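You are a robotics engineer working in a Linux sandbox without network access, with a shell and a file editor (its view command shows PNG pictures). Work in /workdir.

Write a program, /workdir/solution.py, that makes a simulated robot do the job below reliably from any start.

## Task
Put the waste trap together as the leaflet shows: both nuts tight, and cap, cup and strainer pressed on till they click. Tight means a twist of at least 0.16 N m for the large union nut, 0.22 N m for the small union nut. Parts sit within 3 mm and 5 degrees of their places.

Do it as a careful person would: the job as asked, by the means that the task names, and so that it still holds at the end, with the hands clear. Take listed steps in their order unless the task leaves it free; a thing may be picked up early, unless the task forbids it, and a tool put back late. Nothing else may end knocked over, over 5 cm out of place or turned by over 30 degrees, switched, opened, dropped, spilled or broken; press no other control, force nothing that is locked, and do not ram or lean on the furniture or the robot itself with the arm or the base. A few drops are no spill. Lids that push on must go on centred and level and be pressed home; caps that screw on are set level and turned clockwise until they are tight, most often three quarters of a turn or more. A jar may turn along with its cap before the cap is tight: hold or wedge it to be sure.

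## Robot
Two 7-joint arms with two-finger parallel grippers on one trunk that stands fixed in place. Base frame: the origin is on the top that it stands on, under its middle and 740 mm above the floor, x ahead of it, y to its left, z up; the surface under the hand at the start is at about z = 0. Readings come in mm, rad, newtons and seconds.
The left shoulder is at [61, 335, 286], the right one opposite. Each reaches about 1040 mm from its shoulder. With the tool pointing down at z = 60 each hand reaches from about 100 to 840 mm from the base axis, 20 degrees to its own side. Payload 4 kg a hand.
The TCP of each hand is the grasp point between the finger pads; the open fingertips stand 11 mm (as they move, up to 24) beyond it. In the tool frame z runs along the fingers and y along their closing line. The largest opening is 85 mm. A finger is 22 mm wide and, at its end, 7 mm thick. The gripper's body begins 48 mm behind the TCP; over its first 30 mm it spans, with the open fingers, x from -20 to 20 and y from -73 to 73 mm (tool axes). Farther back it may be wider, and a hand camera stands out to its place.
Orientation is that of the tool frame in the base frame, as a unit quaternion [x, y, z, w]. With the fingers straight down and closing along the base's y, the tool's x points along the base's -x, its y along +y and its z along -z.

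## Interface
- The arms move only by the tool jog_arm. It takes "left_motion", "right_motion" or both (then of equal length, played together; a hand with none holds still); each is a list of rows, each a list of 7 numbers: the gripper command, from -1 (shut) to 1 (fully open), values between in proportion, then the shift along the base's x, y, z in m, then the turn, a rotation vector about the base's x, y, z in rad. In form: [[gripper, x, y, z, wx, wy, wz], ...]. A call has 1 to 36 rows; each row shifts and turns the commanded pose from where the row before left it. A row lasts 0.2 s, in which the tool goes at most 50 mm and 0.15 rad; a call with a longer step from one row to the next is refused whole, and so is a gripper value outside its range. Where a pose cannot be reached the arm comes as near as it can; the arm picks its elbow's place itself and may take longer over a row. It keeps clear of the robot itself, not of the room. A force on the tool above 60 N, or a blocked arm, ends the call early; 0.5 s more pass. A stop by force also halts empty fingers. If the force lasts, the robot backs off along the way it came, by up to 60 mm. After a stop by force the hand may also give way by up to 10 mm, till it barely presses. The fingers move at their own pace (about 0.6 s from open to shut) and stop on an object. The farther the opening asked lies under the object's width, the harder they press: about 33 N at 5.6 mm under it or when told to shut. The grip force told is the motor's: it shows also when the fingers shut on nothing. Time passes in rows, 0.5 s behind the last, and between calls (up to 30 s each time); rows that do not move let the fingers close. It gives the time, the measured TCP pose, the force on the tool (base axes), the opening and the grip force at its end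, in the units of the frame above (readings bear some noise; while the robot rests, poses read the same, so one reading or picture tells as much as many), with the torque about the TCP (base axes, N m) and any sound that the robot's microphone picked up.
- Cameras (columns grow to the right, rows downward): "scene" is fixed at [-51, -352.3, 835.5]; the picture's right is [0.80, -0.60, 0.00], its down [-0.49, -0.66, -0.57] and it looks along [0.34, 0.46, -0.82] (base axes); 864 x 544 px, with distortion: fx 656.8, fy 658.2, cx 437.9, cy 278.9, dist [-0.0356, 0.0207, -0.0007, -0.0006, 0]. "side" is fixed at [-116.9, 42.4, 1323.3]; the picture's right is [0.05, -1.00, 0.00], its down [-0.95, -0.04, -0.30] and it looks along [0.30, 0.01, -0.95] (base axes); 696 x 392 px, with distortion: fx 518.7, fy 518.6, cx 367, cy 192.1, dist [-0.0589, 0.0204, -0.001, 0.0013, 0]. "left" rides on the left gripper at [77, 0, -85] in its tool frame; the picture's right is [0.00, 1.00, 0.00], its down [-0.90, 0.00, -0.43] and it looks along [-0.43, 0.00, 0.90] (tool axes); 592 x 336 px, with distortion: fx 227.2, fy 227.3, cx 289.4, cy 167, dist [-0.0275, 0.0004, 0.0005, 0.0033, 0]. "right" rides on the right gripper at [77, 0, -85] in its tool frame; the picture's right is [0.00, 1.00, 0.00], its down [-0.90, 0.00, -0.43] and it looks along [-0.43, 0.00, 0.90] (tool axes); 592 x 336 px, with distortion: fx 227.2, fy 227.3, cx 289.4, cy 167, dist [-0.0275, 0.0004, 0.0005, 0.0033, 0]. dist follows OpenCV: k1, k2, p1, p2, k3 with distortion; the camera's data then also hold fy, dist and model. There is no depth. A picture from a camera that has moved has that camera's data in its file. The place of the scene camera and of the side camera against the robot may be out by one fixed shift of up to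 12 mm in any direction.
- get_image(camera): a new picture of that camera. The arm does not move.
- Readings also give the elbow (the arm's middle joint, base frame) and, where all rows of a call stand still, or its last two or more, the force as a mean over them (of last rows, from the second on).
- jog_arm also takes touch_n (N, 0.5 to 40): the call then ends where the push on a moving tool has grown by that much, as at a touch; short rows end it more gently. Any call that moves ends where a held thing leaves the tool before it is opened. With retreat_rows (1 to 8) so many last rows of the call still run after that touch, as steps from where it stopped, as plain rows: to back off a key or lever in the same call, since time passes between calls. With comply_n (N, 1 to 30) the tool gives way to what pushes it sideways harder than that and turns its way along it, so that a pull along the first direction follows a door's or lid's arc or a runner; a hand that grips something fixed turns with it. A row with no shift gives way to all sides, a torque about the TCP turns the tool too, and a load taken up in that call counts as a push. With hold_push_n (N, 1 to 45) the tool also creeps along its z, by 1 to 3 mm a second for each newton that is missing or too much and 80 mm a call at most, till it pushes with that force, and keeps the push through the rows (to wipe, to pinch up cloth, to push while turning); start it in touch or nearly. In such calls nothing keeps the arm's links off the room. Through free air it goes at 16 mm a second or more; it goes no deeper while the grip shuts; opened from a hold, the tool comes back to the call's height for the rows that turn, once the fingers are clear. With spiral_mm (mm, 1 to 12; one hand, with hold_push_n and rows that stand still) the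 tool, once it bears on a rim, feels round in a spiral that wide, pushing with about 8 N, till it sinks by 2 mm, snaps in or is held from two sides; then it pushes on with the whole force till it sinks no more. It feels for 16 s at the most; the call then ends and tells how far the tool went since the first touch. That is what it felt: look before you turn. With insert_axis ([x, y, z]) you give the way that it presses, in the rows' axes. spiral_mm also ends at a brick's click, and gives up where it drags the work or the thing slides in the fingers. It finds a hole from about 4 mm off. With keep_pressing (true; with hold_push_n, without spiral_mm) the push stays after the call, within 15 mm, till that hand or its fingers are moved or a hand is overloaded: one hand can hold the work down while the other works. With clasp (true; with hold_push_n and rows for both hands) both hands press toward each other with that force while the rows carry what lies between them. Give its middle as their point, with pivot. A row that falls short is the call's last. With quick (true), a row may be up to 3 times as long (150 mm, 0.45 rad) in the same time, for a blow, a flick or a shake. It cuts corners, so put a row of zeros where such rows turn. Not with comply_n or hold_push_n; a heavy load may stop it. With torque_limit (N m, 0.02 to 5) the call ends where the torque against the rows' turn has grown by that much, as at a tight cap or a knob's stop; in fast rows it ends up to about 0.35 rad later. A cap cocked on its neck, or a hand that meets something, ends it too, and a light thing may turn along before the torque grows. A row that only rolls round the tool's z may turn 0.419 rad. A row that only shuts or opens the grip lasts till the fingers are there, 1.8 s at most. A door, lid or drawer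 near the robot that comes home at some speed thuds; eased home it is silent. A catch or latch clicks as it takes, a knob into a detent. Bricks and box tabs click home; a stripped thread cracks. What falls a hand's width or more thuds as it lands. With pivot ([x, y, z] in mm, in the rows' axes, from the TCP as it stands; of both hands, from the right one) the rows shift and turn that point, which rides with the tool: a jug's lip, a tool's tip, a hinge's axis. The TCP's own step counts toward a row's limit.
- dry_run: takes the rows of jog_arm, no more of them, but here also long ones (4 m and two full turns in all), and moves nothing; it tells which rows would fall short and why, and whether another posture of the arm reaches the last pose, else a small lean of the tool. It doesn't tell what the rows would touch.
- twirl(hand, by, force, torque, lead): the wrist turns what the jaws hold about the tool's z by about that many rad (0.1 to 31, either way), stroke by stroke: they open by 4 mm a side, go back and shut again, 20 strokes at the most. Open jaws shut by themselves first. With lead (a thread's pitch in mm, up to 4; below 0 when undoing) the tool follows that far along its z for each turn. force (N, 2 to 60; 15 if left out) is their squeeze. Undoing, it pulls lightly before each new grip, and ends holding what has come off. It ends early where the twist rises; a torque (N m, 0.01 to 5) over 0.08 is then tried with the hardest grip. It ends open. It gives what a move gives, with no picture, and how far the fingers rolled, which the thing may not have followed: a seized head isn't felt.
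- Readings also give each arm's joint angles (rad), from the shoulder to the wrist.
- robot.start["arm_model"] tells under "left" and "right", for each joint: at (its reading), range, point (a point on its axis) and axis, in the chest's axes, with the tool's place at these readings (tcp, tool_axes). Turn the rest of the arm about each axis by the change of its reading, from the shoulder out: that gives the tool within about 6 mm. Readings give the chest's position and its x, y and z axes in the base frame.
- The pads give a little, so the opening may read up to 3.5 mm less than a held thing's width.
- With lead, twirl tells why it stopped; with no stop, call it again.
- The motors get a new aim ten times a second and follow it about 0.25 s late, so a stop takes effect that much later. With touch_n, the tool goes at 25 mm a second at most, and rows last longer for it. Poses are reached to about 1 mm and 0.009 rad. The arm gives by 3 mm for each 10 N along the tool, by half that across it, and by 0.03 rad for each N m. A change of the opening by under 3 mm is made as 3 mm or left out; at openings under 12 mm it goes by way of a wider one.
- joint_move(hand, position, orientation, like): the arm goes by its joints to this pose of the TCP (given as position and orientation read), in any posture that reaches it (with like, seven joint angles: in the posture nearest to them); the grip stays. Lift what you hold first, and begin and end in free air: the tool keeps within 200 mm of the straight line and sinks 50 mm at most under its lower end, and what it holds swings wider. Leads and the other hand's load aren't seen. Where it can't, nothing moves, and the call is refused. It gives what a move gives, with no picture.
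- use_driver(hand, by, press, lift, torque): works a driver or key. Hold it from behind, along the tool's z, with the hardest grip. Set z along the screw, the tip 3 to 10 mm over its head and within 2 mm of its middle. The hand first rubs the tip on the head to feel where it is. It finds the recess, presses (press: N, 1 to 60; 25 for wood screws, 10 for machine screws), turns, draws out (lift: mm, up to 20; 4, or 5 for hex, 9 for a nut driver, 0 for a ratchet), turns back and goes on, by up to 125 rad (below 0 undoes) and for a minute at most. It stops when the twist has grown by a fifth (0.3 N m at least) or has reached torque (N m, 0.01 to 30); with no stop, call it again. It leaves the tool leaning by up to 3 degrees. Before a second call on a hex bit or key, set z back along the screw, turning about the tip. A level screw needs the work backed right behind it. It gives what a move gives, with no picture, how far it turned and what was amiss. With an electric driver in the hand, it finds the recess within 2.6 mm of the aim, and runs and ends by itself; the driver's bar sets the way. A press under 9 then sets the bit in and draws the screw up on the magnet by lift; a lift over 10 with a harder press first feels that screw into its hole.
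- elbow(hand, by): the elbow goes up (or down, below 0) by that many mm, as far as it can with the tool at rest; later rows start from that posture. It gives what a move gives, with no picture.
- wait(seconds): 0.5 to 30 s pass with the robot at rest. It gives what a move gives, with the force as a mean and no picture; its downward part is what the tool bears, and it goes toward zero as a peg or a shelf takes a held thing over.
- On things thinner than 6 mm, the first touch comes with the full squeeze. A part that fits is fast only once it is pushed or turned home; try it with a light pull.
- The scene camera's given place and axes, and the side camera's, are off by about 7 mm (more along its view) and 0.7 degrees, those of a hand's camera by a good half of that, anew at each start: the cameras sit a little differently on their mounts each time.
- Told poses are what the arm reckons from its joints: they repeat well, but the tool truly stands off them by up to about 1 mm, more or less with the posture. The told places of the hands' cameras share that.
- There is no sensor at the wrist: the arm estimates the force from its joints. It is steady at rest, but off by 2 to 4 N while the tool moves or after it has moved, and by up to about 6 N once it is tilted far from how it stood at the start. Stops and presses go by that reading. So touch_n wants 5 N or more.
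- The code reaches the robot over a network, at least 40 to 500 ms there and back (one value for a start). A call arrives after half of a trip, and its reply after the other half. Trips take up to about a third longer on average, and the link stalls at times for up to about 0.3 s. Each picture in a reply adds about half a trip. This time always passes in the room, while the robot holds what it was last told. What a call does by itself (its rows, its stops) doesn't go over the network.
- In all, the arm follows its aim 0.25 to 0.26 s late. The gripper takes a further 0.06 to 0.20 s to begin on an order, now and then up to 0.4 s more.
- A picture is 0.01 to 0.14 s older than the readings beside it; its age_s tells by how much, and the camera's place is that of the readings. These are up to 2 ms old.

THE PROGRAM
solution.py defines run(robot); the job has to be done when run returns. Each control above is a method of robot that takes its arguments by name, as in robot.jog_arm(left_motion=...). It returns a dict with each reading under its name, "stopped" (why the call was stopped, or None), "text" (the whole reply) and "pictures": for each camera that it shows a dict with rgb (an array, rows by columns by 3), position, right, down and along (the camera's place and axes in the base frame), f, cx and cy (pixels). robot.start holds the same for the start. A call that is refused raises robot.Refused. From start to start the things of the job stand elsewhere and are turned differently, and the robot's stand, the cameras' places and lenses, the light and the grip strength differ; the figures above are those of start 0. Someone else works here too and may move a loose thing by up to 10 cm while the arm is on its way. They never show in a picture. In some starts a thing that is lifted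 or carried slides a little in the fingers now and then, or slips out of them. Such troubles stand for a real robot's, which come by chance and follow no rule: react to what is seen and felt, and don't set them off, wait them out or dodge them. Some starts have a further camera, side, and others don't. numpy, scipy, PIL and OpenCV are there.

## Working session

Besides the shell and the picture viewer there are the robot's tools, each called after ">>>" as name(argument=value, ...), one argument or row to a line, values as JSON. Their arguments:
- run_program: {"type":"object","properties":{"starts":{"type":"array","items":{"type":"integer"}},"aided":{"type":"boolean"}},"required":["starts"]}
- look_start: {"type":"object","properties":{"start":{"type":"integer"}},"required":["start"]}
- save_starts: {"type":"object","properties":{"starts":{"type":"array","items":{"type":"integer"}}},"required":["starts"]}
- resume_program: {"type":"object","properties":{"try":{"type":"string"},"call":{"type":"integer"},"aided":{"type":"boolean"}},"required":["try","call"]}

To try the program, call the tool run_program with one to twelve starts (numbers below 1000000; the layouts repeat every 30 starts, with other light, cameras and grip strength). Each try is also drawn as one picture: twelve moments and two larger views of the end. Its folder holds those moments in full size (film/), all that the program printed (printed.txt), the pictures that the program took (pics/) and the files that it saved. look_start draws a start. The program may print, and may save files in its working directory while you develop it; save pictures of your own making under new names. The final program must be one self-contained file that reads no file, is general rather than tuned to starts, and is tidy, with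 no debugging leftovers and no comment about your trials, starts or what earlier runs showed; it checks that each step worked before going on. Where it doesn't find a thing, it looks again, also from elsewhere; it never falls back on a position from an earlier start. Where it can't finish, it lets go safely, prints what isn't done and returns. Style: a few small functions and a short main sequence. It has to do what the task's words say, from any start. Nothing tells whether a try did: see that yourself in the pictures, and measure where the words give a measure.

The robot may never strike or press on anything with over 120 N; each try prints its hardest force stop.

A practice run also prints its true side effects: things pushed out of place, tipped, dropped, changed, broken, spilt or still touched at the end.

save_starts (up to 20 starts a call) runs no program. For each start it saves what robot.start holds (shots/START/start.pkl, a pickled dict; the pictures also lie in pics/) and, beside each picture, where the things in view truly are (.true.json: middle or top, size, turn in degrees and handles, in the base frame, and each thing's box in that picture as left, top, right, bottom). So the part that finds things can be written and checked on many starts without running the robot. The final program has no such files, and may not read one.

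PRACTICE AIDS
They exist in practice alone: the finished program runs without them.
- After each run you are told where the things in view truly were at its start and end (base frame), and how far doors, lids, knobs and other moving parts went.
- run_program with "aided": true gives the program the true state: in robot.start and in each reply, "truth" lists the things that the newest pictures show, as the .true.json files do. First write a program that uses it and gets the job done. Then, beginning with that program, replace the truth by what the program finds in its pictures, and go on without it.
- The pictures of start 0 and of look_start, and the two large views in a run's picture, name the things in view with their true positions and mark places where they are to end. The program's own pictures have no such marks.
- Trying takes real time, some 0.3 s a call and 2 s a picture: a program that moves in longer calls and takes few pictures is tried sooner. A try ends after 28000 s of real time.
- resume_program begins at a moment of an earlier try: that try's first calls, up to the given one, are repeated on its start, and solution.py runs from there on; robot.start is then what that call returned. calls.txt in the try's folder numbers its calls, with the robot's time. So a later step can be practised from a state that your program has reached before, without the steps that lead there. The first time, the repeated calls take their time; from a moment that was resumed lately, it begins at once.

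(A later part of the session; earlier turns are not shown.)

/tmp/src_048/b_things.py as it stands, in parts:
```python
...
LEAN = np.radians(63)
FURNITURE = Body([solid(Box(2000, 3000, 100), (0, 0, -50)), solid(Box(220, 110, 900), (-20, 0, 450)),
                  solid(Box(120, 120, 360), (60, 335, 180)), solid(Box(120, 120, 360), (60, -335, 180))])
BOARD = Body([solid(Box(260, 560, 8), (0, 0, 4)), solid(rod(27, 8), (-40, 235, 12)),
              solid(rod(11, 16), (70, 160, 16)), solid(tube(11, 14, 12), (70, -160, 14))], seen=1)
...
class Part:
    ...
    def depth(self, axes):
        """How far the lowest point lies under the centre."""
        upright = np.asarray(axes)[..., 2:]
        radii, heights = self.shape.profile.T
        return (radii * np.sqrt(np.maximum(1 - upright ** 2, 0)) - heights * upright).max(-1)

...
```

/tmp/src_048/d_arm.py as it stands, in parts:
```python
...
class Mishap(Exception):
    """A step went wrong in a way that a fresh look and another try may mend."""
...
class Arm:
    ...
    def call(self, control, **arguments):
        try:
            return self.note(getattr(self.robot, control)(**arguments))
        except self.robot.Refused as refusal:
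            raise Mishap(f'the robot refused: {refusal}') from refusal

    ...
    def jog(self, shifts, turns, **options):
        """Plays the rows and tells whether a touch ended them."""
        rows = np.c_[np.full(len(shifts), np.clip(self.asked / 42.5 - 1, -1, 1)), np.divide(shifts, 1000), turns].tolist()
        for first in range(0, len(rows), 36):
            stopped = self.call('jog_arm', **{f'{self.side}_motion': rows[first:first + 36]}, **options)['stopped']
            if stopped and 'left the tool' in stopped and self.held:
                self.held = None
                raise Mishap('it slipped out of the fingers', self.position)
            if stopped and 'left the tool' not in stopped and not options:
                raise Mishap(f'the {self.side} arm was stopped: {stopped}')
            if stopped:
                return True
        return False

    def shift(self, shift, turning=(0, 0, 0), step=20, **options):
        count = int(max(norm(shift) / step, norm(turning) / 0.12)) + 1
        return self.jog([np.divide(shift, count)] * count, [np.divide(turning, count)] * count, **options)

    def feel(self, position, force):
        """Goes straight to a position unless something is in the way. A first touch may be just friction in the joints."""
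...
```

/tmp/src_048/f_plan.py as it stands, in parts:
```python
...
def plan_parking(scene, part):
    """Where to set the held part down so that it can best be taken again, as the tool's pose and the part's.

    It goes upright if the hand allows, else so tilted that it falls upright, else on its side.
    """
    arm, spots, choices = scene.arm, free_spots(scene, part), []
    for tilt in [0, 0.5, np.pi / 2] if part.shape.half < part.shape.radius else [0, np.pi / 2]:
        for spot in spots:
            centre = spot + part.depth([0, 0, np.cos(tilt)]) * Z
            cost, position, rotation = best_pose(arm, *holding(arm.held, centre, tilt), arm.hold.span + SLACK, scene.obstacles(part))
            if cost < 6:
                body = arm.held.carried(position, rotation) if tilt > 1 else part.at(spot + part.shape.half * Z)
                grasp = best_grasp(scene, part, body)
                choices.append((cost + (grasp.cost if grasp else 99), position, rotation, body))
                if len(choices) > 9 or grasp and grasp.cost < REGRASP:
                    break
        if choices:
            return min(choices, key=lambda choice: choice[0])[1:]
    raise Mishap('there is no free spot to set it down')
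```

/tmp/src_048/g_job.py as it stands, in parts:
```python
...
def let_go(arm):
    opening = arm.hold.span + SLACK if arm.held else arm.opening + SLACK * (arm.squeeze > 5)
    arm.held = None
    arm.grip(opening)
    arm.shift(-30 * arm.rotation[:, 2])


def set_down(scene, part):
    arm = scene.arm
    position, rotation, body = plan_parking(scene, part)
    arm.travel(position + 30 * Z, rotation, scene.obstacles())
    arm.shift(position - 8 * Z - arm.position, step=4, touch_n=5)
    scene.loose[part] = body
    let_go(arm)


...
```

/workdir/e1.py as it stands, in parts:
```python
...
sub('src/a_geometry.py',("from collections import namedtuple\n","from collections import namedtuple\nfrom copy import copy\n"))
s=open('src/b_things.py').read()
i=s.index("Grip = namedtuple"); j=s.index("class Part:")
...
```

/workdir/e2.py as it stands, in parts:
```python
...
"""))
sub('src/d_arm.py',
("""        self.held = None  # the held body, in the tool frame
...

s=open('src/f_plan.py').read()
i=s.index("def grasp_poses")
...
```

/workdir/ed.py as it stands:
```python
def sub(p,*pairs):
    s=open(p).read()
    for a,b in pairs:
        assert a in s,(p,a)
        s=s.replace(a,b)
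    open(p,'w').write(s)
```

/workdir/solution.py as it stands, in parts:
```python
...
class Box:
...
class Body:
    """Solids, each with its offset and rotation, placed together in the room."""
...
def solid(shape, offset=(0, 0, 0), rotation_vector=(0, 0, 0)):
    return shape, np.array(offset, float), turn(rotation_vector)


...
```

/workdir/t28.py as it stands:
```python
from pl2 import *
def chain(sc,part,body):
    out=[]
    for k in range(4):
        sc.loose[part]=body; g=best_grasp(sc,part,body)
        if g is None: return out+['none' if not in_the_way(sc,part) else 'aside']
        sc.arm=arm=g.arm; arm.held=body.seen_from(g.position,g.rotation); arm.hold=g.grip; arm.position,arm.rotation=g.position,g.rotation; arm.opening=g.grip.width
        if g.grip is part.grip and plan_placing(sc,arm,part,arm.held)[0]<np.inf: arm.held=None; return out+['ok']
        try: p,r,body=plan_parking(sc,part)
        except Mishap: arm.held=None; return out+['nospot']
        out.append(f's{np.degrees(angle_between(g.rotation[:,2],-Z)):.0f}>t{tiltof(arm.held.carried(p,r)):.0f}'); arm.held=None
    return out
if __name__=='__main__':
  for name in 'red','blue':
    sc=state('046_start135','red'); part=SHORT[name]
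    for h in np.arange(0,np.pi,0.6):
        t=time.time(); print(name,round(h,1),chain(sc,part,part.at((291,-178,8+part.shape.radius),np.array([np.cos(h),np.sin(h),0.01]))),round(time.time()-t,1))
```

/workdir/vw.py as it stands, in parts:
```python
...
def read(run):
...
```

View /workdir/v/a.png

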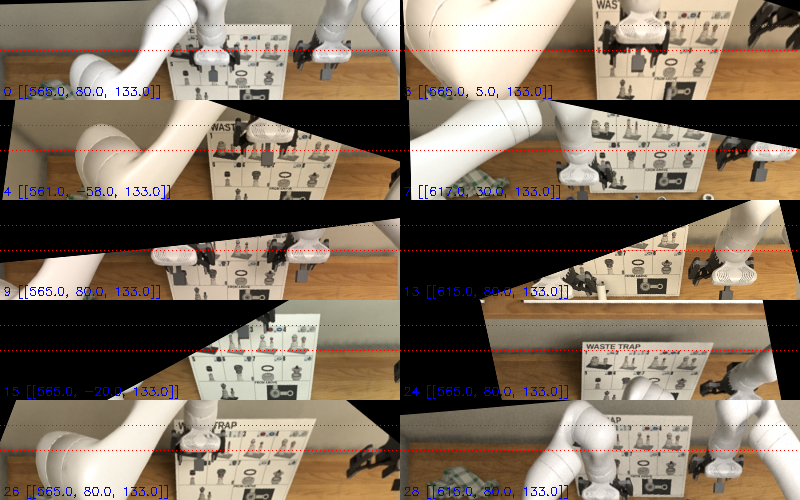

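```bash
cd /workdir && python - <<'EOF'
from ed import sub
sub('src/b_things.py',
("""FURNITURE = Body([solid(Box(2000, 3000, 100), (0, 0, -50)), solid(Box(220, 110, 900), (-20, 0, 450)),
                  solid(Box(120, 120, 360), (60, 335, 180)), solid(Box(120, 120, 360), (60, -335, 180))])
""","""FURNITURE = Body([  # the table, the wall behind it, a camera's stand and the feet of the arms
    solid(Box(2000, 3000, 100), (0, 0, -50)), solid(Box(400, 3000, 2000), (870, 0, 0)), solid(Box(220, 110, 900), (-20, 0, 450)),
    solid(Box(120, 120, 360), (60, 335, 180)), solid(Box(120, 120, 360), (60, -335, 180))])
"""))
sub('src/d_arm.py',
('''        rows = np.c_[np.full(len(shifts), np.clip(self.asked / 42.5 - 1, -1, 1)), np.divide(shifts, 1000), turns].tolist()
        for first in range(0, len(rows), 36):
            stopped = self.call('jog_arm', **{f'{self.side}_motion': rows[first:first + 36]}, **options)['stopped']
            if stopped and 'left the tool' in stopped and self.held:
                self.held = None
                raise Mishap('it slipped out of the fingers', self.position)
            if stopped and 'left the tool' not in stopped and not options:
                raise Mishap(f'the {self.side} arm was stopped: {stopped}')
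            if stopped:
                return True
        return False
''','''        rows = np.c_[np.full(len(shifts), np.clip(self.asked / 42.5 - 1, -1, 1)), np.divide(shifts, 1000), turns]
        for some in np.split(rows, range(36, len(rows), 36)):
            stopped = self.play(some, **options)
            if 'left the tool' in stopped and self.held:
                self.held = None
                raise Mishap('it slipped out of the fingers', self.position)
            if stopped and 'left the tool' not in stopped and not options:
                played = int(next(iter(re.findall(r'row (\\d+)', stopped)), len(some)))
                self.play(some[:played][:-4:-1] * np.r_[1, [-1] * 6])
                raise Mishap(f'the {self.side} arm met something and backed off')
            if stopped:
                return True
        return False

    def play(self, rows, **options):
        return self.call('jog_arm', **{f'{self.side}_motion': rows.tolist()}, **options)['stopped'] or ''
'''))
sub('src/f_plan.py',("            centre = spot + part.depth([0, 0, np.cos(tilt)]) * Z\n","            centre = spot + (part.depth([0, 0, np.cos(tilt)]) + 4 * (tilt > 1)) * Z\n"))
sub('src/g_job.py',("    arm.shift(-30 * arm.rotation[:, 2])","    arm.shift(-30 * arm.rotation[:, 2], step=5, touch_n=20)"),
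("    arm.shift(position - 8 * Z - arm.position, step=4, touch_n=5)","    arm.shift(position - 10 * Z - arm.position, step=4, touch_n=5)"))
EOF
cp batch.py solution.py; python -c "exec(open('solution.py').read())"; python t28.py | head -3
```

```text
red 0.0 ['s29>t0', 'ok'] 3.0
red 0.6 ['ok'] 0.9
red 1.2 ['ok'] 1.1
```

>>> run_program(
  starts=[153,155,157,159,161,163,182,183,185,187,191,193],
  aided=true,
)

```text
start 153: the program ran to its end; ended at 1076 s after 380 calls; force stops 0; side effects: none; picture: runs/049_start153/film.png
truly, at the start (base frame, mm): bottle trap middle [224.0, 108.0, 59.0], turned -176.0 degrees; tail pipe middle [399.0, 145.0, 51.0], turned -123.0 degrees; hose tail middle [463.0, -56.0, 34.0], turned -178.0 degrees; large sealing ring middle [251.0, -75.0, 13.0], turned -38.0 degrees; small sealing ring middle [350.0, -141.0, 13.0], turned -33.0 degrees; sink gasket middle [255.0, 315.0, 19.0], turned -90.0 degrees; large union nut middle [215.0, 240.0, 22.0], turned -90.0 degrees; small union nut middle [159.0, -120.0, 20.0], turned 106.0 degrees; blanking cap middle [236.0, -136.0, 17.0], turned -124.0 degrees; waste cup middle [404.0, 320.0, 32.0], turned -113.0 degrees; sink strainer middle [393.0, -219.0, 19.0], turned 95.0 degrees; waste trap leaflet middle [565.0, 5.0, 133.0], turned -90.0 degrees; green work board middle [295.0, 80.0, 12.0], turned -90.0 degrees
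truly, at the end (base frame, mm): bottle trap middle [220.0, 113.0, 59.0], turned -179.0 degrees; tail pipe middle [263.0, 114.0, 130.0], turned -111.0 degrees; hose tail middle [164.0, 113.0, 124.0], turned -8.0 degrees; large sealing ring middle [264.0, 114.0, 117.0], turned -36.0 degrees; small sealing ring middle [164.0, 113.0, 114.0], turned -32.0 degrees; sink gasket middle [255.0, 315.0, 19.0], turned -90.0 degrees; large union nut middle [264.0, 114.0, 112.0], turned -108.0 degrees; small union nut middle [164.0, 113.0, 109.0], turned 47.0 degrees; blanking cap middle [163.0, 113.0, 157.0], turned -64.0 degrees; waste cup middle [263.0, 114.0, 178.0], turned -158.0 degrees; sink strainer middle [393.0, -219.0, 19.0], turned 95.0 degrees; tea towel middle [499.0, 754.0, 19.0], its own corners [[497.0, 874.0, 1.0], [452.0, 782.0, 1.0], [536.0, 627.0, 1.0], [449.0, 702.0, 21.0]], 20% lying open
sink gasket: the right arm met something and backed off
sink gasket: the right arm met something and backed off
sink gasket: the right arm met something and backed off
sink gasket: the right arm met something and backed off
sink gasket: the right arm met something and backed off
sink gasket: the right arm met something and backed off
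not done: ['gasket', 'strainer']
sim 1075.8 real 2152 cpu 234 views 114

start 155: the program ran to its end; ended at 855 s after 311 calls; force stops 2, the hardest at 60 N; side effects: none; picture: runs/049_start155/film.png
truly, at the start (base frame, mm): bottle trap middle [258.0, 74.0, 61.0], turned -76.0 degrees; tail pipe middle [399.0, -54.0, 51.0], turned -113.0 degrees; hose tail middle [372.0, 154.0, 47.0], turned 143.0 degrees; large sealing ring middle [434.0, 302.0, 10.0], turned -85.0 degrees; small sealing ring middle [284.0, -112.0, 13.0], turned 2.0 degrees; sink gasket middle [255.0, 315.0, 19.0], turned -90.0 degrees; large union nut middle [242.0, 237.0, 22.0], turned 171.0 degrees; small union nut middle [226.0, -127.0, 22.0], turned -21.0 degrees; blanking cap middle [234.0, -216.0, 9.0], turned 1.0 degrees; waste cup middle [361.0, 327.0, 32.0], turned -104.0 degrees; sink strainer middle [362.0, -215.0, 23.0], turned 25.0 degrees; waste trap leaflet middle [565.0, 80.0, 133.0], turned -90.0 degrees; green work board middle [295.0, 80.0, 12.0], turned -90.0 degrees
truly, at the end (base frame, mm): bottle trap middle [257.0, 74.0, 61.0], turned -77.0 degrees; tail pipe middle [246.0, 118.0, 131.0], turned -84.0 degrees; hose tail middle [268.0, 21.0, 127.0], turned 144.0 degrees; large sealing ring middle [246.0, 118.0, 118.0], turned -130.0 degrees; small sealing ring middle [268.0, 21.0, 117.0], turned 26.0 degrees; sink gasket middle [255.0, 315.0, 19.0], turned -90.0 degrees; large union nut middle [246.0, 118.0, 113.0], turned 171.0 degrees; small union nut middle [269.0, 20.0, 112.0], turned -1.0 degrees; blanking cap middle [269.0, 20.0, 160.0], turned 16.0 degrees; waste cup middle [246.0, 118.0, 179.0], turned -149.0 degrees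; sink strainer middle [362.0, -215.0, 23.0], turned 26.0 degrees; tea towel middle [499.0, 754.0, 19.0], its own corners [[497.0, 874.0, 1.0], [452.0, 782.0, 1.0], [536.0, 627.0, 1.0], [449.0, 702.0, 21.0]], 20% lying open
large sealing ring: it slipped out of the fingers
sink gasket: the right arm met something and backed off
sink gasket: the right arm met something and backed off
sink gasket: the right arm met something and backed off
sink gasket: the right arm met something and backed off
sink gasket: the right arm met something and backed off
sink gasket: the right arm met something and backed off
not done: ['gasket', 'strainer']
sim 854.4 real 1874 cpu 186 views 88

start 157: the program ran to its end; ended at 1010 s after 353 calls; force stops 0; side effects: none; picture: runs/049_start157/film.png
truly, at the start (base frame, mm): bottle trap middle [346.0, 30.0, 61.0], turned -90.0 degrees; tail pipe middle [448.0, -30.0, 51.0], turned 28.0 degrees; hose tail middle [465.0, 60.0, 47.0], turned 79.0 degrees; large sealing ring middle [483.0, 317.0, 9.0], turned -97.0 degrees; small sealing ring middle [375.0, -124.0, 13.0], turned -18.0 degrees; sink gasket middle [305.0, 265.0, 19.0], turned -90.0 degrees; large union nut middle [211.0, 206.0, 21.0], turned -143.0 degrees; small union nut middle [483.0, -219.0, 20.0], turned 120.0 degrees; blanking cap middle [207.0, -100.0, 14.0], turned 137.0 degrees; waste cup middle [382.0, 294.0, 32.0], turned -15.0 degrees; sink strainer middle [286.0, -168.0, 27.0], turned -96.0 degrees; waste trap leaflet middle [617.0, 30.0, 133.0], turned -90.0 degrees; green work board middle [345.0, 30.0, 12.0], turned -90.0 degrees
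truly, at the end (base frame, mm): bottle trap middle [346.0, 30.0, 61.0], turned -90.0 degrees; tail pipe middle [345.0, 75.0, 131.0], turned 43.0 degrees; hose tail middle [345.0, -25.0, 127.0], turned 80.0 degrees; large sealing ring middle [486.0, 402.0, 5.0], turned -99.0 degrees; small sealing ring middle [345.0, -24.0, 117.0], turned 13.0 degrees; sink gasket middle [305.0, 265.0, 19.0], turned -90.0 degrees; large union nut middle [210.0, 206.0, 21.0], turned -143.0 degrees; small union nut middle [345.0, -25.0, 112.0], turned 81.0 degrees; blanking cap middle [345.0, -25.0, 160.0], turned 64.0 degrees; waste cup middle [382.0, 294.0, 32.0], turned -15.0 degrees; sink strainer middle [286.0, -168.0, 27.0], turned -96.0 degrees; tea towel middle [549.0, 704.0, 19.0], its own corners [[548.0, 824.0, 1.0], [502.0, 732.0, 1.0], [586.0, 577.0, 1.0], [499.0, 652.0, 21.0]], 20% lying open
large sealing ring: it does not lie as it was seen
large sealing ring: it is nowhere to be seen
large sealing ring: it is nowhere to be seen
large sealing ring: it is nowhere to be seen
large sealing ring: it is nowhere to be seen
large sealing ring: it is nowhere to be seen
not done: ['blue', 'lnut', 'cup', 'gasket', 'strainer']
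sim 1009.8 real 2036 cpu 403 views 135

start 159: the program ran to its end; ended at 827 s after 305 calls; force stops 0; side effects: none; picture: runs/049_start159/film.png
truly, at the start (base frame, mm): bottle trap middle [271.0, 101.0, 61.0], turned 2.0 degrees; tail pipe middle [424.0, 251.0, 51.0], turned 20.0 degrees; hose tail middle [419.0, 112.0, 47.0], turned -177.0 degrees; large sealing ring middle [294.0, 216.0, 13.0], turned 164.0 degrees; small sealing ring middle [265.0, -46.0, 13.0], turned -84.0 degrees; sink gasket middle [255.0, 315.0, 19.0], turned -90.0 degrees; large union nut middle [180.0, 276.0, 22.0], turned -90.0 degrees; small union nut middle [324.0, -68.0, 22.0], turned -83.0 degrees; blanking cap middle [365.0, -165.0, 17.0], turned 13.0 degrees; waste cup middle [365.0, 392.0, 26.0], turned -178.0 degrees; sink strainer middle [295.0, -219.0, 23.0], turned -81.0 degrees; waste trap leaflet middle [565.0, 80.0, 133.0], turned -90.0 degrees; green work board middle [295.0, 80.0, 12.0], turned -90.0 degrees
truly, at the end (base frame, mm): bottle trap middle [271.0, 101.0, 61.0], turned 2.0 degrees; tail pipe middle [226.0, 98.0, 131.0], turned 34.0 degrees; hose tail middle [327.0, 102.0, 127.0], turned -161.0 degrees; large sealing ring middle [227.0, 99.0, 118.0], turned 168.0 degrees; small sealing ring middle [327.0, 102.0, 117.0], turned -72.0 degrees; sink gasket middle [255.0, 315.0, 19.0], turned -90.0 degrees; large union nut middle [227.0, 98.0, 113.0], turned -89.0 degrees; small union nut middle [326.0, 102.0, 112.0], turned -76.0 degrees; blanking cap middle [326.0, 102.0, 160.0], turned 43.0 degrees; waste cup middle [227.0, 98.0, 179.0], turned -21.0 degrees; sink strainer middle [295.0, -219.0, 23.0], turned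 -81.0 degrees; tea towel middle [500.0, 754.0, 19.0], its own corners [[498.0, 874.0, 1.0], [452.0, 782.0, 1.0], [537.0, 627.0, 1.0], [449.0, 702.0, 21.0]], 20% lying open
large sealing ring: it slipped out of the fingers
sink gasket: the right arm met something and backed off
sink gasket: the right arm met something and backed off
sink gasket: the right arm met something and backed off
sink gasket: the right arm met something and backed off
sink gasket: the right arm met something and backed off
sink gasket: the right arm met something and backed off
not done: ['gasket', 'strainer']
sim 826.7 real 1772 cpu 197 views 87

start 161: the program ran to its end; ended at 184 s after 83 calls; force stops 3, the hardest at 60 N; side effects: none; picture: runs/049_start161/film.png
truly, at the start (base frame, mm): bottle trap middle [369.0, 38.0, 61.0], turned -78.0 degrees; tail pipe middle [507.0, 239.0, 40.0], turned -115.0 degrees; hose tail middle [507.0, -145.0, 31.0], turned -132.0 degrees; large sealing ring middle [340.0, 190.0, 13.0], turned -90.0 degrees; small sealing ring middle [245.0, -100.0, 13.0], turned 4.0 degrees; sink gasket middle [305.0, 265.0, 19.0], turned -90.0 degrees; large union nut middle [265.0, 190.0, 22.0], turned -90.0 degrees; small union nut middle [202.0, -166.0, 18.0], turned 79.0 degrees; blanking cap middle [335.0, -173.0, 17.0], turned 140.0 degrees; waste cup middle [389.0, 279.0, 32.0], turned 77.0 degrees; sink strainer middle [316.0, -264.0, 23.0], turned 102.0 degrees; green work board middle [345.0, 30.0, 12.0], turned -90.0 degrees; waste trap leaflet middle [615.0, 30.0, 133.0], turned -90.0 degrees
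truly, at the end (base frame, mm): bottle trap middle [369.0, 38.0, 61.0], turned -78.0 degrees; tail pipe middle [507.0, 239.0, 40.0], turned -115.0 degrees; hose tail middle [507.0, -145.0, 31.0], turned -132.0 degrees; large sealing ring middle [340.0, 190.0, 13.0], turned -90.0 degrees; small sealing ring middle [245.0, -100.0, 13.0], turned 4.0 degrees; sink gasket middle [305.0, 265.0, 19.0], turned -90.0 degrees; large union nut middle [265.0, 190.0, 22.0], turned -90.0 degrees; small union nut middle [202.0, -166.0, 18.0], turned 79.0 degrees; blanking cap middle [335.0, -173.0, 17.0], turned 140.0 degrees; waste cup middle [389.0, 279.0, 32.0], turned 77.0 degrees; sink strainer middle [316.0, -264.0, 23.0], turned 102.0 degrees; mixer tap leaflet middle [634.0, 140.0, 893.0], turned -90.0 degrees
hose tail: the left arm met something and backed off
hose tail: the left arm met something and backed off
hose tail: the left arm met something and backed off
hose tail: the left arm met something and backed off
hose tail: the left arm met something and backed off
hose tail: the left arm fell short of its goal
tail pipe: the left arm fell short of its goal
tail pipe: the left arm fell short of its goal
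tail pipe: the left arm fell short of its goal
tail pipe: the left arm fell short of its goal
tail pipe: the left arm fell short of its goal
tail pipe: the left arm fell short of its goal
~~~~~~~~~^^^^^^
  File "SRC.py", line 943, in use
    self.arm.park(self.obstacles())
    ~~~~~~~~~~~~~^^^^^^^^^^^^^^^^^^
  File "SRC.py", line 886, in park
    self.travel(*self.parking(), bodies, 85)
    ~~~~~~~~~~~^^^^^^^^^^^^^^^^^^^^^^^^^^^^^
  File "SRC.py", line 866, in travel
    self.expect(position, 25)
    ~~~~~~~~~~~^^^^^^^^^^^^^^
  File "SRC.py", line 835, in expect
    raise Mishap(f'the {self.side} arm fell short of its goal')
<run_path>.Mishap: the left arm fell short of its goal

sim 183.9 real 668 cpu 99 views 20

start 163: the program ran to its end; ended at 610 s after 241 calls; force stops 0; side effects: none; picture: runs/049_start163/film.png
truly, at the start (base frame, mm): bottle trap middle [286.0, 114.0, 61.0], turned -15.0 degrees; tail pipe middle [505.0, 170.0, 39.0], turned 72.0 degrees; hose tail middle [389.0, -60.0, 47.0], turned 127.0 degrees; large sealing ring middle [373.0, 334.0, 13.0], turned 54.0 degrees; small sealing ring middle [290.0, -131.0, 13.0], turned -32.0 degrees; sink gasket middle [300.0, 319.0, 19.0], turned -90.0 degrees; large union nut middle [261.0, 244.0, 22.0], turned -90.0 degrees; small union nut middle [308.0, -219.0, 14.0], turned -67.0 degrees; blanking cap middle [244.0, -57.0, 17.0], turned -60.0 degrees; waste cup middle [496.0, 366.0, 26.0], turned -90.0 degrees; sink strainer middle [432.0, -158.0, 27.0], turned -123.0 degrees; waste trap leaflet middle [615.0, 80.0, 133.0], turned -90.0 degrees; green work board middle [342.0, 84.0, 12.0], turned -90.0 degrees
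truly, at the end (base frame, mm): bottle trap middle [286.0, 115.0, 61.0], turned -15.0 degrees; tail pipe middle [242.0, 126.0, 131.0], turned 44.0 degrees; hose tail middle [339.0, 100.0, 127.0], turned 142.0 degrees; large sealing ring middle [242.0, 125.0, 118.0], turned 13.0 degrees; small sealing ring middle [339.0, 100.0, 117.0], turned 12.0 degrees; sink gasket middle [300.0, 319.0, 19.0], turned -90.0 degrees; large union nut middle [261.0, 244.0, 22.0], turned -90.0 degrees; small union nut middle [339.0, 100.0, 112.0], turned -47.0 degrees; blanking cap middle [339.0, 100.0, 160.0], turned -45.0 degrees; waste cup middle [496.0, 366.0, 26.0], turned -90.0 degrees; sink strainer middle [432.0, -158.0, 27.0], turned -123.0 degrees; tea towel middle [549.0, 754.0, 19.0], its own corners [[547.0, 874.0, 1.0], [502.0, 782.0, 1.0], [586.0, 627.0, 1.0], [499.0, 702.0, 21.0]], 20% lying open
large union nut: the right arm met something and backed off
large union nut: the right arm met something and backed off
large union nut: the right arm met something and backed off
large union nut: the right arm met something and backed off
large union nut: the right arm met something and backed off
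large union nut: the right arm met something and backed off
blanking cap: it does not lie as it was seen
not done: ['lnut', 'cup', 'gasket', 'strainer']
sim 609.6 real 1396 cpu 158 views 72

start 182: the program ran to its end; ended at 788 s after 306 calls; force stops 0; side effects: none; picture: runs/049_start182/film.png
truly, at the start (base frame, mm): bottle trap middle [330.0, 60.0, 61.0], turned -15.0 degrees; tail pipe middle [461.0, 204.0, 51.0], turned -104.0 degrees; hose tail middle [490.0, 142.0, 39.0], turned 10.0 degrees; large sealing ring middle [477.0, 291.0, 12.0], turned 132.0 degrees; small sealing ring middle [242.0, -151.0, 13.0], turned 129.0 degrees; sink gasket middle [305.0, 265.0, 19.0], turned -90.0 degrees; large union nut middle [353.0, -123.0, 22.0], turned -7.0 degrees; small union nut middle [240.0, -85.0, 22.0], turned -168.0 degrees; blanking cap middle [333.0, -197.0, 17.0], turned -136.0 degrees; waste cup middle [405.0, 265.0, 32.0], turned -90.0 degrees; sink strainer middle [473.0, -242.0, 25.0], turned -47.0 degrees; waste trap leaflet middle [615.0, 30.0, 133.0], turned -90.0 degrees; green work board middle [345.0, 30.0, 12.0], turned -90.0 degrees
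truly, at the end (base frame, mm): bottle trap middle [330.0, 60.0, 61.0], turned -16.0 degrees; tail pipe middle [287.0, 71.0, 131.0], turned -89.0 degrees; hose tail middle [383.0, 43.0, 127.0], turned 24.0 degrees; large sealing ring middle [287.0, 71.0, 118.0], turned 88.0 degrees; small sealing ring middle [382.0, 43.0, 117.0], turned -179.0 degrees; sink gasket middle [305.0, 265.0, 19.0], turned -90.0 degrees; large union nut middle [287.0, 71.0, 113.0], turned 7.0 degrees; small union nut middle [383.0, 44.0, 112.0], turned -146.0 degrees; blanking cap middle [383.0, 44.0, 160.0], turned -120.0 degrees; waste cup middle [287.0, 71.0, 179.0], turned -135.0 degrees; sink strainer middle [473.0, -242.0, 24.0], turned -48.0 degrees; tea towel middle [549.0, 704.0, 19.0], its own corners [[548.0, 824.0, 1.0], [502.0, 732.0, 1.0], [586.0, 577.0, 1.0], [499.0, 652.0, 21.0]], 20% lying open
small sealing ring: it does not lie as it was seen
sink gasket: the right arm met something and backed off
sink gasket: the right arm met something and backed off
sink gasket: the right arm met something and backed off
sink gasket: the right arm fell short of its goal
sink gasket: the right arm fell short of its goal
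sink gasket: the right arm met something and backed off
not done: ['gasket', 'strainer']
sim 787.8 real 1683 cpu 167 views 88

start 183: the program ran to its end; ended at 847 s after 325 calls; force stops 0; side effects: none; picture: runs/049_start183/film.png
truly, at the start (base frame, mm): bottle trap middle [224.0, 108.0, 59.0], turned -176.0 degrees; tail pipe middle [399.0, 145.0, 51.0], turned -123.0 degrees; hose tail middle [463.0, -56.0, 34.0], turned -178.0 degrees; large sealing ring middle [251.0, -75.0, 13.0], turned -38.0 degrees; small sealing ring middle [350.0, -141.0, 13.0], turned -33.0 degrees; sink gasket middle [255.0, 315.0, 19.0], turned -90.0 degrees; large union nut middle [215.0, 240.0, 22.0], turned -90.0 degrees; small union nut middle [159.0, -120.0, 20.0], turned 106.0 degrees; blanking cap middle [236.0, -136.0, 17.0], turned -124.0 degrees; waste cup middle [404.0, 320.0, 32.0], turned -113.0 degrees; sink strainer middle [393.0, -219.0, 19.0], turned 95.0 degrees; waste trap leaflet middle [565.0, 5.0, 133.0], turned -90.0 degrees; green work board middle [295.0, 80.0, 12.0], turned -90.0 degrees
truly, at the end (base frame, mm): bottle trap middle [221.0, 112.0, 59.0], turned -179.0 degrees; tail pipe middle [264.0, 115.0, 130.0], turned -111.0 degrees; hose tail middle [165.0, 112.0, 124.0], turned -19.0 degrees; large sealing ring middle [264.0, 115.0, 117.0], turned -20.0 degrees; small sealing ring middle [165.0, 112.0, 114.0], turned -41.0 degrees; sink gasket middle [263.0, 114.0, 202.0], turned -91.0 degrees; large union nut middle [265.0, 114.0, 112.0], turned -107.0 degrees; small union nut middle [165.0, 113.0, 109.0], turned 54.0 degrees; blanking cap middle [164.0, 113.0, 157.0], turned -123.0 degrees; waste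 cup middle [263.0, 114.0, 178.0], turned -157.0 degrees; sink strainer middle [263.0, 114.0, 208.0], turned 141.0 degrees; tea towel middle [499.0, 754.0, 19.0], its own corners [[497.0, 874.0, 1.0], [452.0, 782.0, 1.0], [536.0, 627.0, 1.0], [449.0, 702.0, 21.0]], 20% lying open
not done: []
sim 847.2 real 1868 cpu 161 views 93

start 185: the program ran to its end; ended at 981 s after 343 calls; force stops 1, the hardest at 60 N; side effects: none; picture: runs/049_start185/film.png
truly, at the start (base frame, mm): bottle trap middle [258.0, 74.0, 61.0], turned -76.0 degrees; tail pipe middle [399.0, -54.0, 51.0], turned -113.0 degrees; hose tail middle [372.0, 154.0, 47.0], turned 143.0 degrees; large sealing ring middle [434.0, 302.0, 10.0], turned -85.0 degrees; small sealing ring middle [284.0, -112.0, 13.0], turned 2.0 degrees; sink gasket middle [255.0, 315.0, 19.0], turned -90.0 degrees; large union nut middle [242.0, 237.0, 22.0], turned 171.0 degrees; small union nut middle [226.0, -127.0, 22.0], turned -21.0 degrees; blanking cap middle [234.0, -216.0, 9.0], turned 1.0 degrees; waste cup middle [361.0, 327.0, 32.0], turned -104.0 degrees; sink strainer middle [362.0, -215.0, 23.0], turned 25.0 degrees; waste trap leaflet middle [565.0, 80.0, 133.0], turned -90.0 degrees; green work board middle [295.0, 80.0, 12.0], turned -90.0 degrees
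truly, at the end (base frame, mm): bottle trap middle [258.0, 74.0, 61.0], turned -76.0 degrees; tail pipe middle [247.0, 118.0, 131.0], turned -82.0 degrees; hose tail middle [270.0, 21.0, 127.0], turned 144.0 degrees; large sealing ring middle [247.0, 118.0, 118.0], turned -106.0 degrees; small sealing ring middle [270.0, 20.0, 117.0], turned 31.0 degrees; sink gasket middle [255.0, 315.0, 19.0], turned -90.0 degrees; large union nut middle [246.0, 118.0, 113.0], turned 156.0 degrees; small union nut middle [270.0, 20.0, 112.0], turned -16.0 degrees; blanking cap middle [270.0, 20.0, 160.0], turned 19.0 degrees; waste cup middle [246.0, 118.0, 179.0], turned -149.0 degrees; sink strainer middle [362.0, -215.0, 23.0], turned 25.0 degrees; tea towel middle [499.0, 754.0, 19.0], its own corners [[497.0, 874.0, 1.0], [452.0, 782.0, 1.0], [536.0, 627.0, 1.0], [449.0, 702.0, 21.0]], 20% lying open
large sealing ring: the fingers did not close on it
blanking cap: the fingers find no room round it
sink gasket: the right arm met something and backed off
sink gasket: the right arm met something and backed off
sink gasket: the right arm met something and backed off
sink gasket: the right arm met something and backed off
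sink gasket: the right arm fell short of its goal
sink gasket: the right arm fell short of its goal
not done: ['gasket', 'strainer']
sim 981.0 real 2128 cpu 402 views 103

start 187: the program ran to its end; ended at 919 s after 354 calls; force stops 0; side effects: none; picture: runs/049_start187/film.png
truly, at the start (base frame, mm): bottle trap middle [346.0, 30.0, 61.0], turned -90.0 degrees; tail pipe middle [448.0, -30.0, 51.0], turned 28.0 degrees; hose tail middle [465.0, 60.0, 47.0], turned 79.0 degrees; large sealing ring middle [483.0, 317.0, 9.0], turned -97.0 degrees; small sealing ring middle [375.0, -124.0, 13.0], turned -18.0 degrees; sink gasket middle [305.0, 265.0, 19.0], turned -90.0 degrees; large union nut middle [211.0, 206.0, 21.0], turned -143.0 degrees; small union nut middle [483.0, -219.0, 20.0], turned 120.0 degrees; blanking cap middle [207.0, -100.0, 14.0], turned 137.0 degrees; waste cup middle [382.0, 294.0, 32.0], turned -15.0 degrees; sink strainer middle [286.0, -168.0, 27.0], turned -96.0 degrees; green work board middle [345.0, 30.0, 12.0], turned -90.0 degrees; waste trap leaflet middle [617.0, 30.0, 133.0], turned -90.0 degrees
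truly, at the end (base frame, mm): bottle trap middle [346.0, 30.0, 61.0], turned -91.0 degrees; tail pipe middle [345.0, 75.0, 131.0], turned 44.0 degrees; hose tail middle [344.0, -25.0, 127.0], turned 85.0 degrees; large sealing ring middle [345.0, 75.0, 118.0], turned -156.0 degrees; small sealing ring middle [344.0, -26.0, 117.0], turned -6.0 degrees; sink gasket middle [346.0, 75.0, 203.0], turned -104.0 degrees; large union nut middle [346.0, 75.0, 113.0], turned -175.0 degrees; small union nut middle [343.0, -25.0, 112.0], turned 81.0 degrees; blanking cap middle [343.0, -25.0, 160.0], turned 66.0 degrees; waste cup middle [346.0, 75.0, 179.0], turned -15.0 degrees; sink strainer middle [346.0, 75.0, 209.0], turned -82.0 degrees; tea towel middle [549.0, 704.0, 19.0], its own corners [[548.0, 824.0, 1.0], [502.0, 732.0, 1.0], [586.0, 577.0, 1.0], [499.0, 652.0, 21.0]], 20% lying open
large sealing ring: the fingers did not close on it
large sealing ring: the fingers did not close on it
not done: []
sim 919.4 real 1952 cpu 213 views 108

start 191: the program ran to its end; ended at 174 s after 81 calls; force stops 1, the hardest at 60 N; side effects: none; picture: runs/049_start191/film.png
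truly, at the start (base frame, mm): bottle trap middle [369.0, 38.0, 61.0], turned -78.0 degrees; tail pipe middle [507.0, 239.0, 40.0], turned -115.0 degrees; hose tail middle [507.0, -145.0, 31.0], turned -132.0 degrees; large sealing ring middle [340.0, 190.0, 13.0], turned -90.0 degrees; small sealing ring middle [245.0, -100.0, 13.0], turned 4.0 degrees; sink gasket middle [305.0, 265.0, 19.0], turned -90.0 degrees; large union nut middle [265.0, 190.0, 22.0], turned -90.0 degrees; small union nut middle [202.0, -166.0, 18.0], turned 79.0 degrees; blanking cap middle [335.0, -173.0, 17.0], turned 140.0 degrees; waste cup middle [389.0, 279.0, 32.0], turned 77.0 degrees; sink strainer middle [316.0, -264.0, 23.0], turned 102.0 degrees; green work board middle [345.0, 30.0, 12.0], turned -90.0 degrees; waste trap leaflet middle [615.0, 30.0, 133.0], turned -90.0 degrees
truly, at the end (base frame, mm): bottle trap middle [369.0, 38.0, 61.0], turned -78.0 degrees; tail pipe middle [507.0, 239.0, 40.0], turned -115.0 degrees; hose tail middle [507.0, -145.0, 31.0], turned -132.0 degrees; large sealing ring middle [340.0, 190.0, 13.0], turned -90.0 degrees; small sealing ring middle [245.0, -100.0, 13.0], turned 4.0 degrees; sink gasket middle [305.0, 265.0, 19.0], turned -90.0 degrees; large union nut middle [265.0, 190.0, 22.0], turned -90.0 degrees; small union nut middle [202.0, -166.0, 18.0], turned 79.0 degrees; blanking cap middle [335.0, -173.0, 17.0], turned 140.0 degrees; waste cup middle [389.0, 279.0, 32.0], turned 77.0 degrees; sink strainer middle [316.0, -264.0, 23.0], turned 102.0 degrees
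hose tail: the left arm met something and backed off
hose tail: the left arm met something and backed off
hose tail: the left arm fell short of its goal
hose tail: the left arm fell short of its goal
hose tail: the left arm met something and backed off
hose tail: the left arm fell short of its goal
tail pipe: the left arm fell short of its goal
tail pipe: the left arm fell short of its goal
tail pipe: the left arm fell short of its goal
tail pipe: the left arm fell short of its goal
tail pipe: the left arm fell short of its goal
tail pipe: the left arm fell short of its goal
~~~~~~~~~^^^^^^
  File "SRC.py", line 943, in use
    self.arm.park(self.obstacles())
    ~~~~~~~~~~~~~^^^^^^^^^^^^^^^^^^
  File "SRC.py", line 886, in park
    self.travel(*self.parking(), bodies, 85)
    ~~~~~~~~~~~^^^^^^^^^^^^^^^^^^^^^^^^^^^^^
  File "SRC.py", line 866, in travel
    self.expect(position, 25)
    ~~~~~~~~~~~^^^^^^^^^^^^^^
  File "SRC.py", line 835, in expect
    raise Mishap(f'the {self.side} arm fell short of its goal')
<run_path>.Mishap: the left arm fell short of its goal

sim 173.7 real 695 cpu 104 views 20

start 193: the program ran to its end; ended at 708 s after 275 calls; force stops 1, the hardest at 60 N; side effects: none; picture: runs/049_start193/film.png
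truly, at the start (base frame, mm): bottle trap middle [286.0, 114.0, 61.0], turned -15.0 degrees; tail pipe middle [505.0, 170.0, 39.0], turned 72.0 degrees; hose tail middle [389.0, -60.0, 47.0], turned 127.0 degrees; large sealing ring middle [373.0, 334.0, 13.0], turned 54.0 degrees; small sealing ring middle [290.0, -131.0, 13.0], turned -32.0 degrees; sink gasket middle [300.0, 319.0, 19.0], turned -90.0 degrees; large union nut middle [261.0, 244.0, 22.0], turned -90.0 degrees; small union nut middle [308.0, -219.0, 14.0], turned -67.0 degrees; blanking cap middle [244.0, -57.0, 17.0], turned -60.0 degrees; waste cup middle [496.0, 366.0, 26.0], turned -90.0 degrees; sink strainer middle [432.0, -158.0, 27.0], turned -123.0 degrees; waste trap leaflet middle [615.0, 80.0, 133.0], turned -90.0 degrees; green work board middle [342.0, 84.0, 12.0], turned -90.0 degrees
truly, at the end (base frame, mm): bottle trap middle [286.0, 115.0, 61.0], turned -15.0 degrees; tail pipe middle [242.0, 125.0, 131.0], turned 45.0 degrees; hose tail middle [339.0, 99.0, 127.0], turned 142.0 degrees; large sealing ring middle [242.0, 125.0, 118.0], turned 7.0 degrees; small sealing ring middle [339.0, 99.0, 118.0], turned 6.0 degrees; sink gasket middle [300.0, 319.0, 19.0], turned -90.0 degrees; large union nut middle [261.0, 244.0, 22.0], turned -90.0 degrees; small union nut middle [339.0, 99.0, 112.0], turned -46.0 degrees; blanking cap middle [339.0, 99.0, 160.0], turned -28.0 degrees; waste cup middle [496.0, 366.0, 26.0], turned -90.0 degrees; sink strainer middle [432.0, -158.0, 27.0], turned -123.0 degrees; tea towel middle [549.0, 754.0, 19.0], its own corners [[547.0, 874.0, 1.0], [502.0, 782.0, 1.0], [586.0, 627.0, 1.0], [499.0, 702.0, 21.0]], 20% lying open
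large union nut: the right arm met something and backed off
large union nut: the right arm met something and backed off
large union nut: the right arm met something and backed off
large union nut: the right arm met something and backed off
large union nut: the right arm met something and backed off
large union nut: the right arm met something and backed off
small union nut: the left arm met something and backed off
small union nut: the left arm met something and backed off
not done: ['lnut', 'cup', 'gasket', 'strainer']
sim 707.6 real 1492 cpu 173 views 80
```

```bash
cd /workdir; ls; ls runs | tail -30; diff -r /tmp/src_048 src
```

```text
SRC.py
__pycache__
batch.py
bench.py
col.py
dev.py
devtools.py
dims.py
e1.py
e2.py
ed.py
hooks.py
kin.py
lg
lgp
lib0.py
lib1.py
lib2.py
log.txt
m1.py
m2.py
m3.py
meas.py
parts.pkl
pics
pl1.py
pl2.py
q.py
queue.txt
runs
scene.pkl
shots
show.py
sm
solution.py
src
st1.py
start0
t1.py
t10.py
t11.py
t12.py
t13.py
t14.py
t15.py
t16.py
t17.py
t18.py
t19.py
t2.py
t20.py
t21.py
t22.py
t23.py
t24.py
t25.py
t26.py
t27.py
t28.py
t3.py
t4.py
t5.py
t6.py
t7.py
t8.py
t9.py
truth0.json
v
views.pkl
vw.py
wrapper.py
046_start142
046_start143
046_start144
046_start146
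046_start148
047_start135
048_start151
048_start152
048_start153
048_start154
048_start155
048_start156
048_start157
048_start158
048_start159
048_start160
048_start161
048_start163
049_start153
049_start155
049_start157
049_start159
049_start161
049_start163
049_start182
049_start183
049_start185
049_start187
049_start191
049_start193
diff -r /tmp/src_048/b_things.py src/b_things.py
7,8c7,9
< FURNITURE = Body([solid(Box(2000, 3000, 100), (0, 0, -50)), solid(Box(220, 110, 900), (-20, 0, 450)),
<                   solid(Box(120, 120, 360), (60, 335, 180)), solid(Box(120, 120, 360), (60, -335, 180))])
---
> FURNITURE = Body([  # the table, the wall behind it, a camera's stand and the feet of the arms
>     solid(Box(2000, 3000, 100), (0, 0, -50)), solid(Box(400, 3000, 2000), (870, 0, 0)), solid(Box(220, 110, 900), (-20, 0, 450)),
>     solid(Box(120, 120, 360), (60, 335, 180)), solid(Box(120, 120, 360), (60, -335, 180))])
diff -r /tmp/src_048/d_arm.py src/d_arm.py
89,92c89,92
<         rows = np.c_[np.full(len(shifts), np.clip(self.asked / 42.5 - 1, -1, 1)), np.divide(shifts, 1000), turns].tolist()
<         for first in range(0, len(rows), 36):
<             stopped = self.call('jog_arm', **{f'{self.side}_motion': rows[first:first + 36]}, **options)['stopped']
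<             if stopped and 'left the tool' in stopped and self.held:
---
>         rows = np.c_[np.full(len(shifts), np.clip(self.asked / 42.5 - 1, -1, 1)), np.divide(shifts, 1000), turns]
>         for some in np.split(rows, range(36, len(rows), 36)):
>             stopped = self.play(some, **options)
>             if 'left the tool' in stopped and self.held:
96c96,98
<                 raise Mishap(f'the {self.side} arm was stopped: {stopped}')
---
>                 played = int(next(iter(re.findall(r'row (\d+)', stopped)), len(some)))
>                 self.play(some[:played][:-4:-1] * np.r_[1, [-1] * 6])
>                 raise Mishap(f'the {self.side} arm met something and backed off')
99a102,104
> 
>     def play(self, rows, **options):
>         return self.call('jog_arm', **{f'{self.side}_motion': rows.tolist()}, **options)['stopped'] or ''
diff -r /tmp/src_048/f_plan.py src/f_plan.py
142c142
<             centre = spot + part.depth([0, 0, np.cos(tilt)]) * Z
---
>             centre = spot + (part.depth([0, 0, np.cos(tilt)]) + 4 * (tilt > 1)) * Z
diff -r /tmp/src_048/g_job.py src/g_job.py
39c39
<     arm.shift(-30 * arm.rotation[:, 2])
---
>     arm.shift(-30 * arm.rotation[:, 2], step=5, touch_n=20)
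46c46
<     arm.shift(position - 8 * Z - arm.position, step=4, touch_n=5)
---
>     arm.shift(position - 10 * Z - arm.position, step=4, touch_n=5)
```

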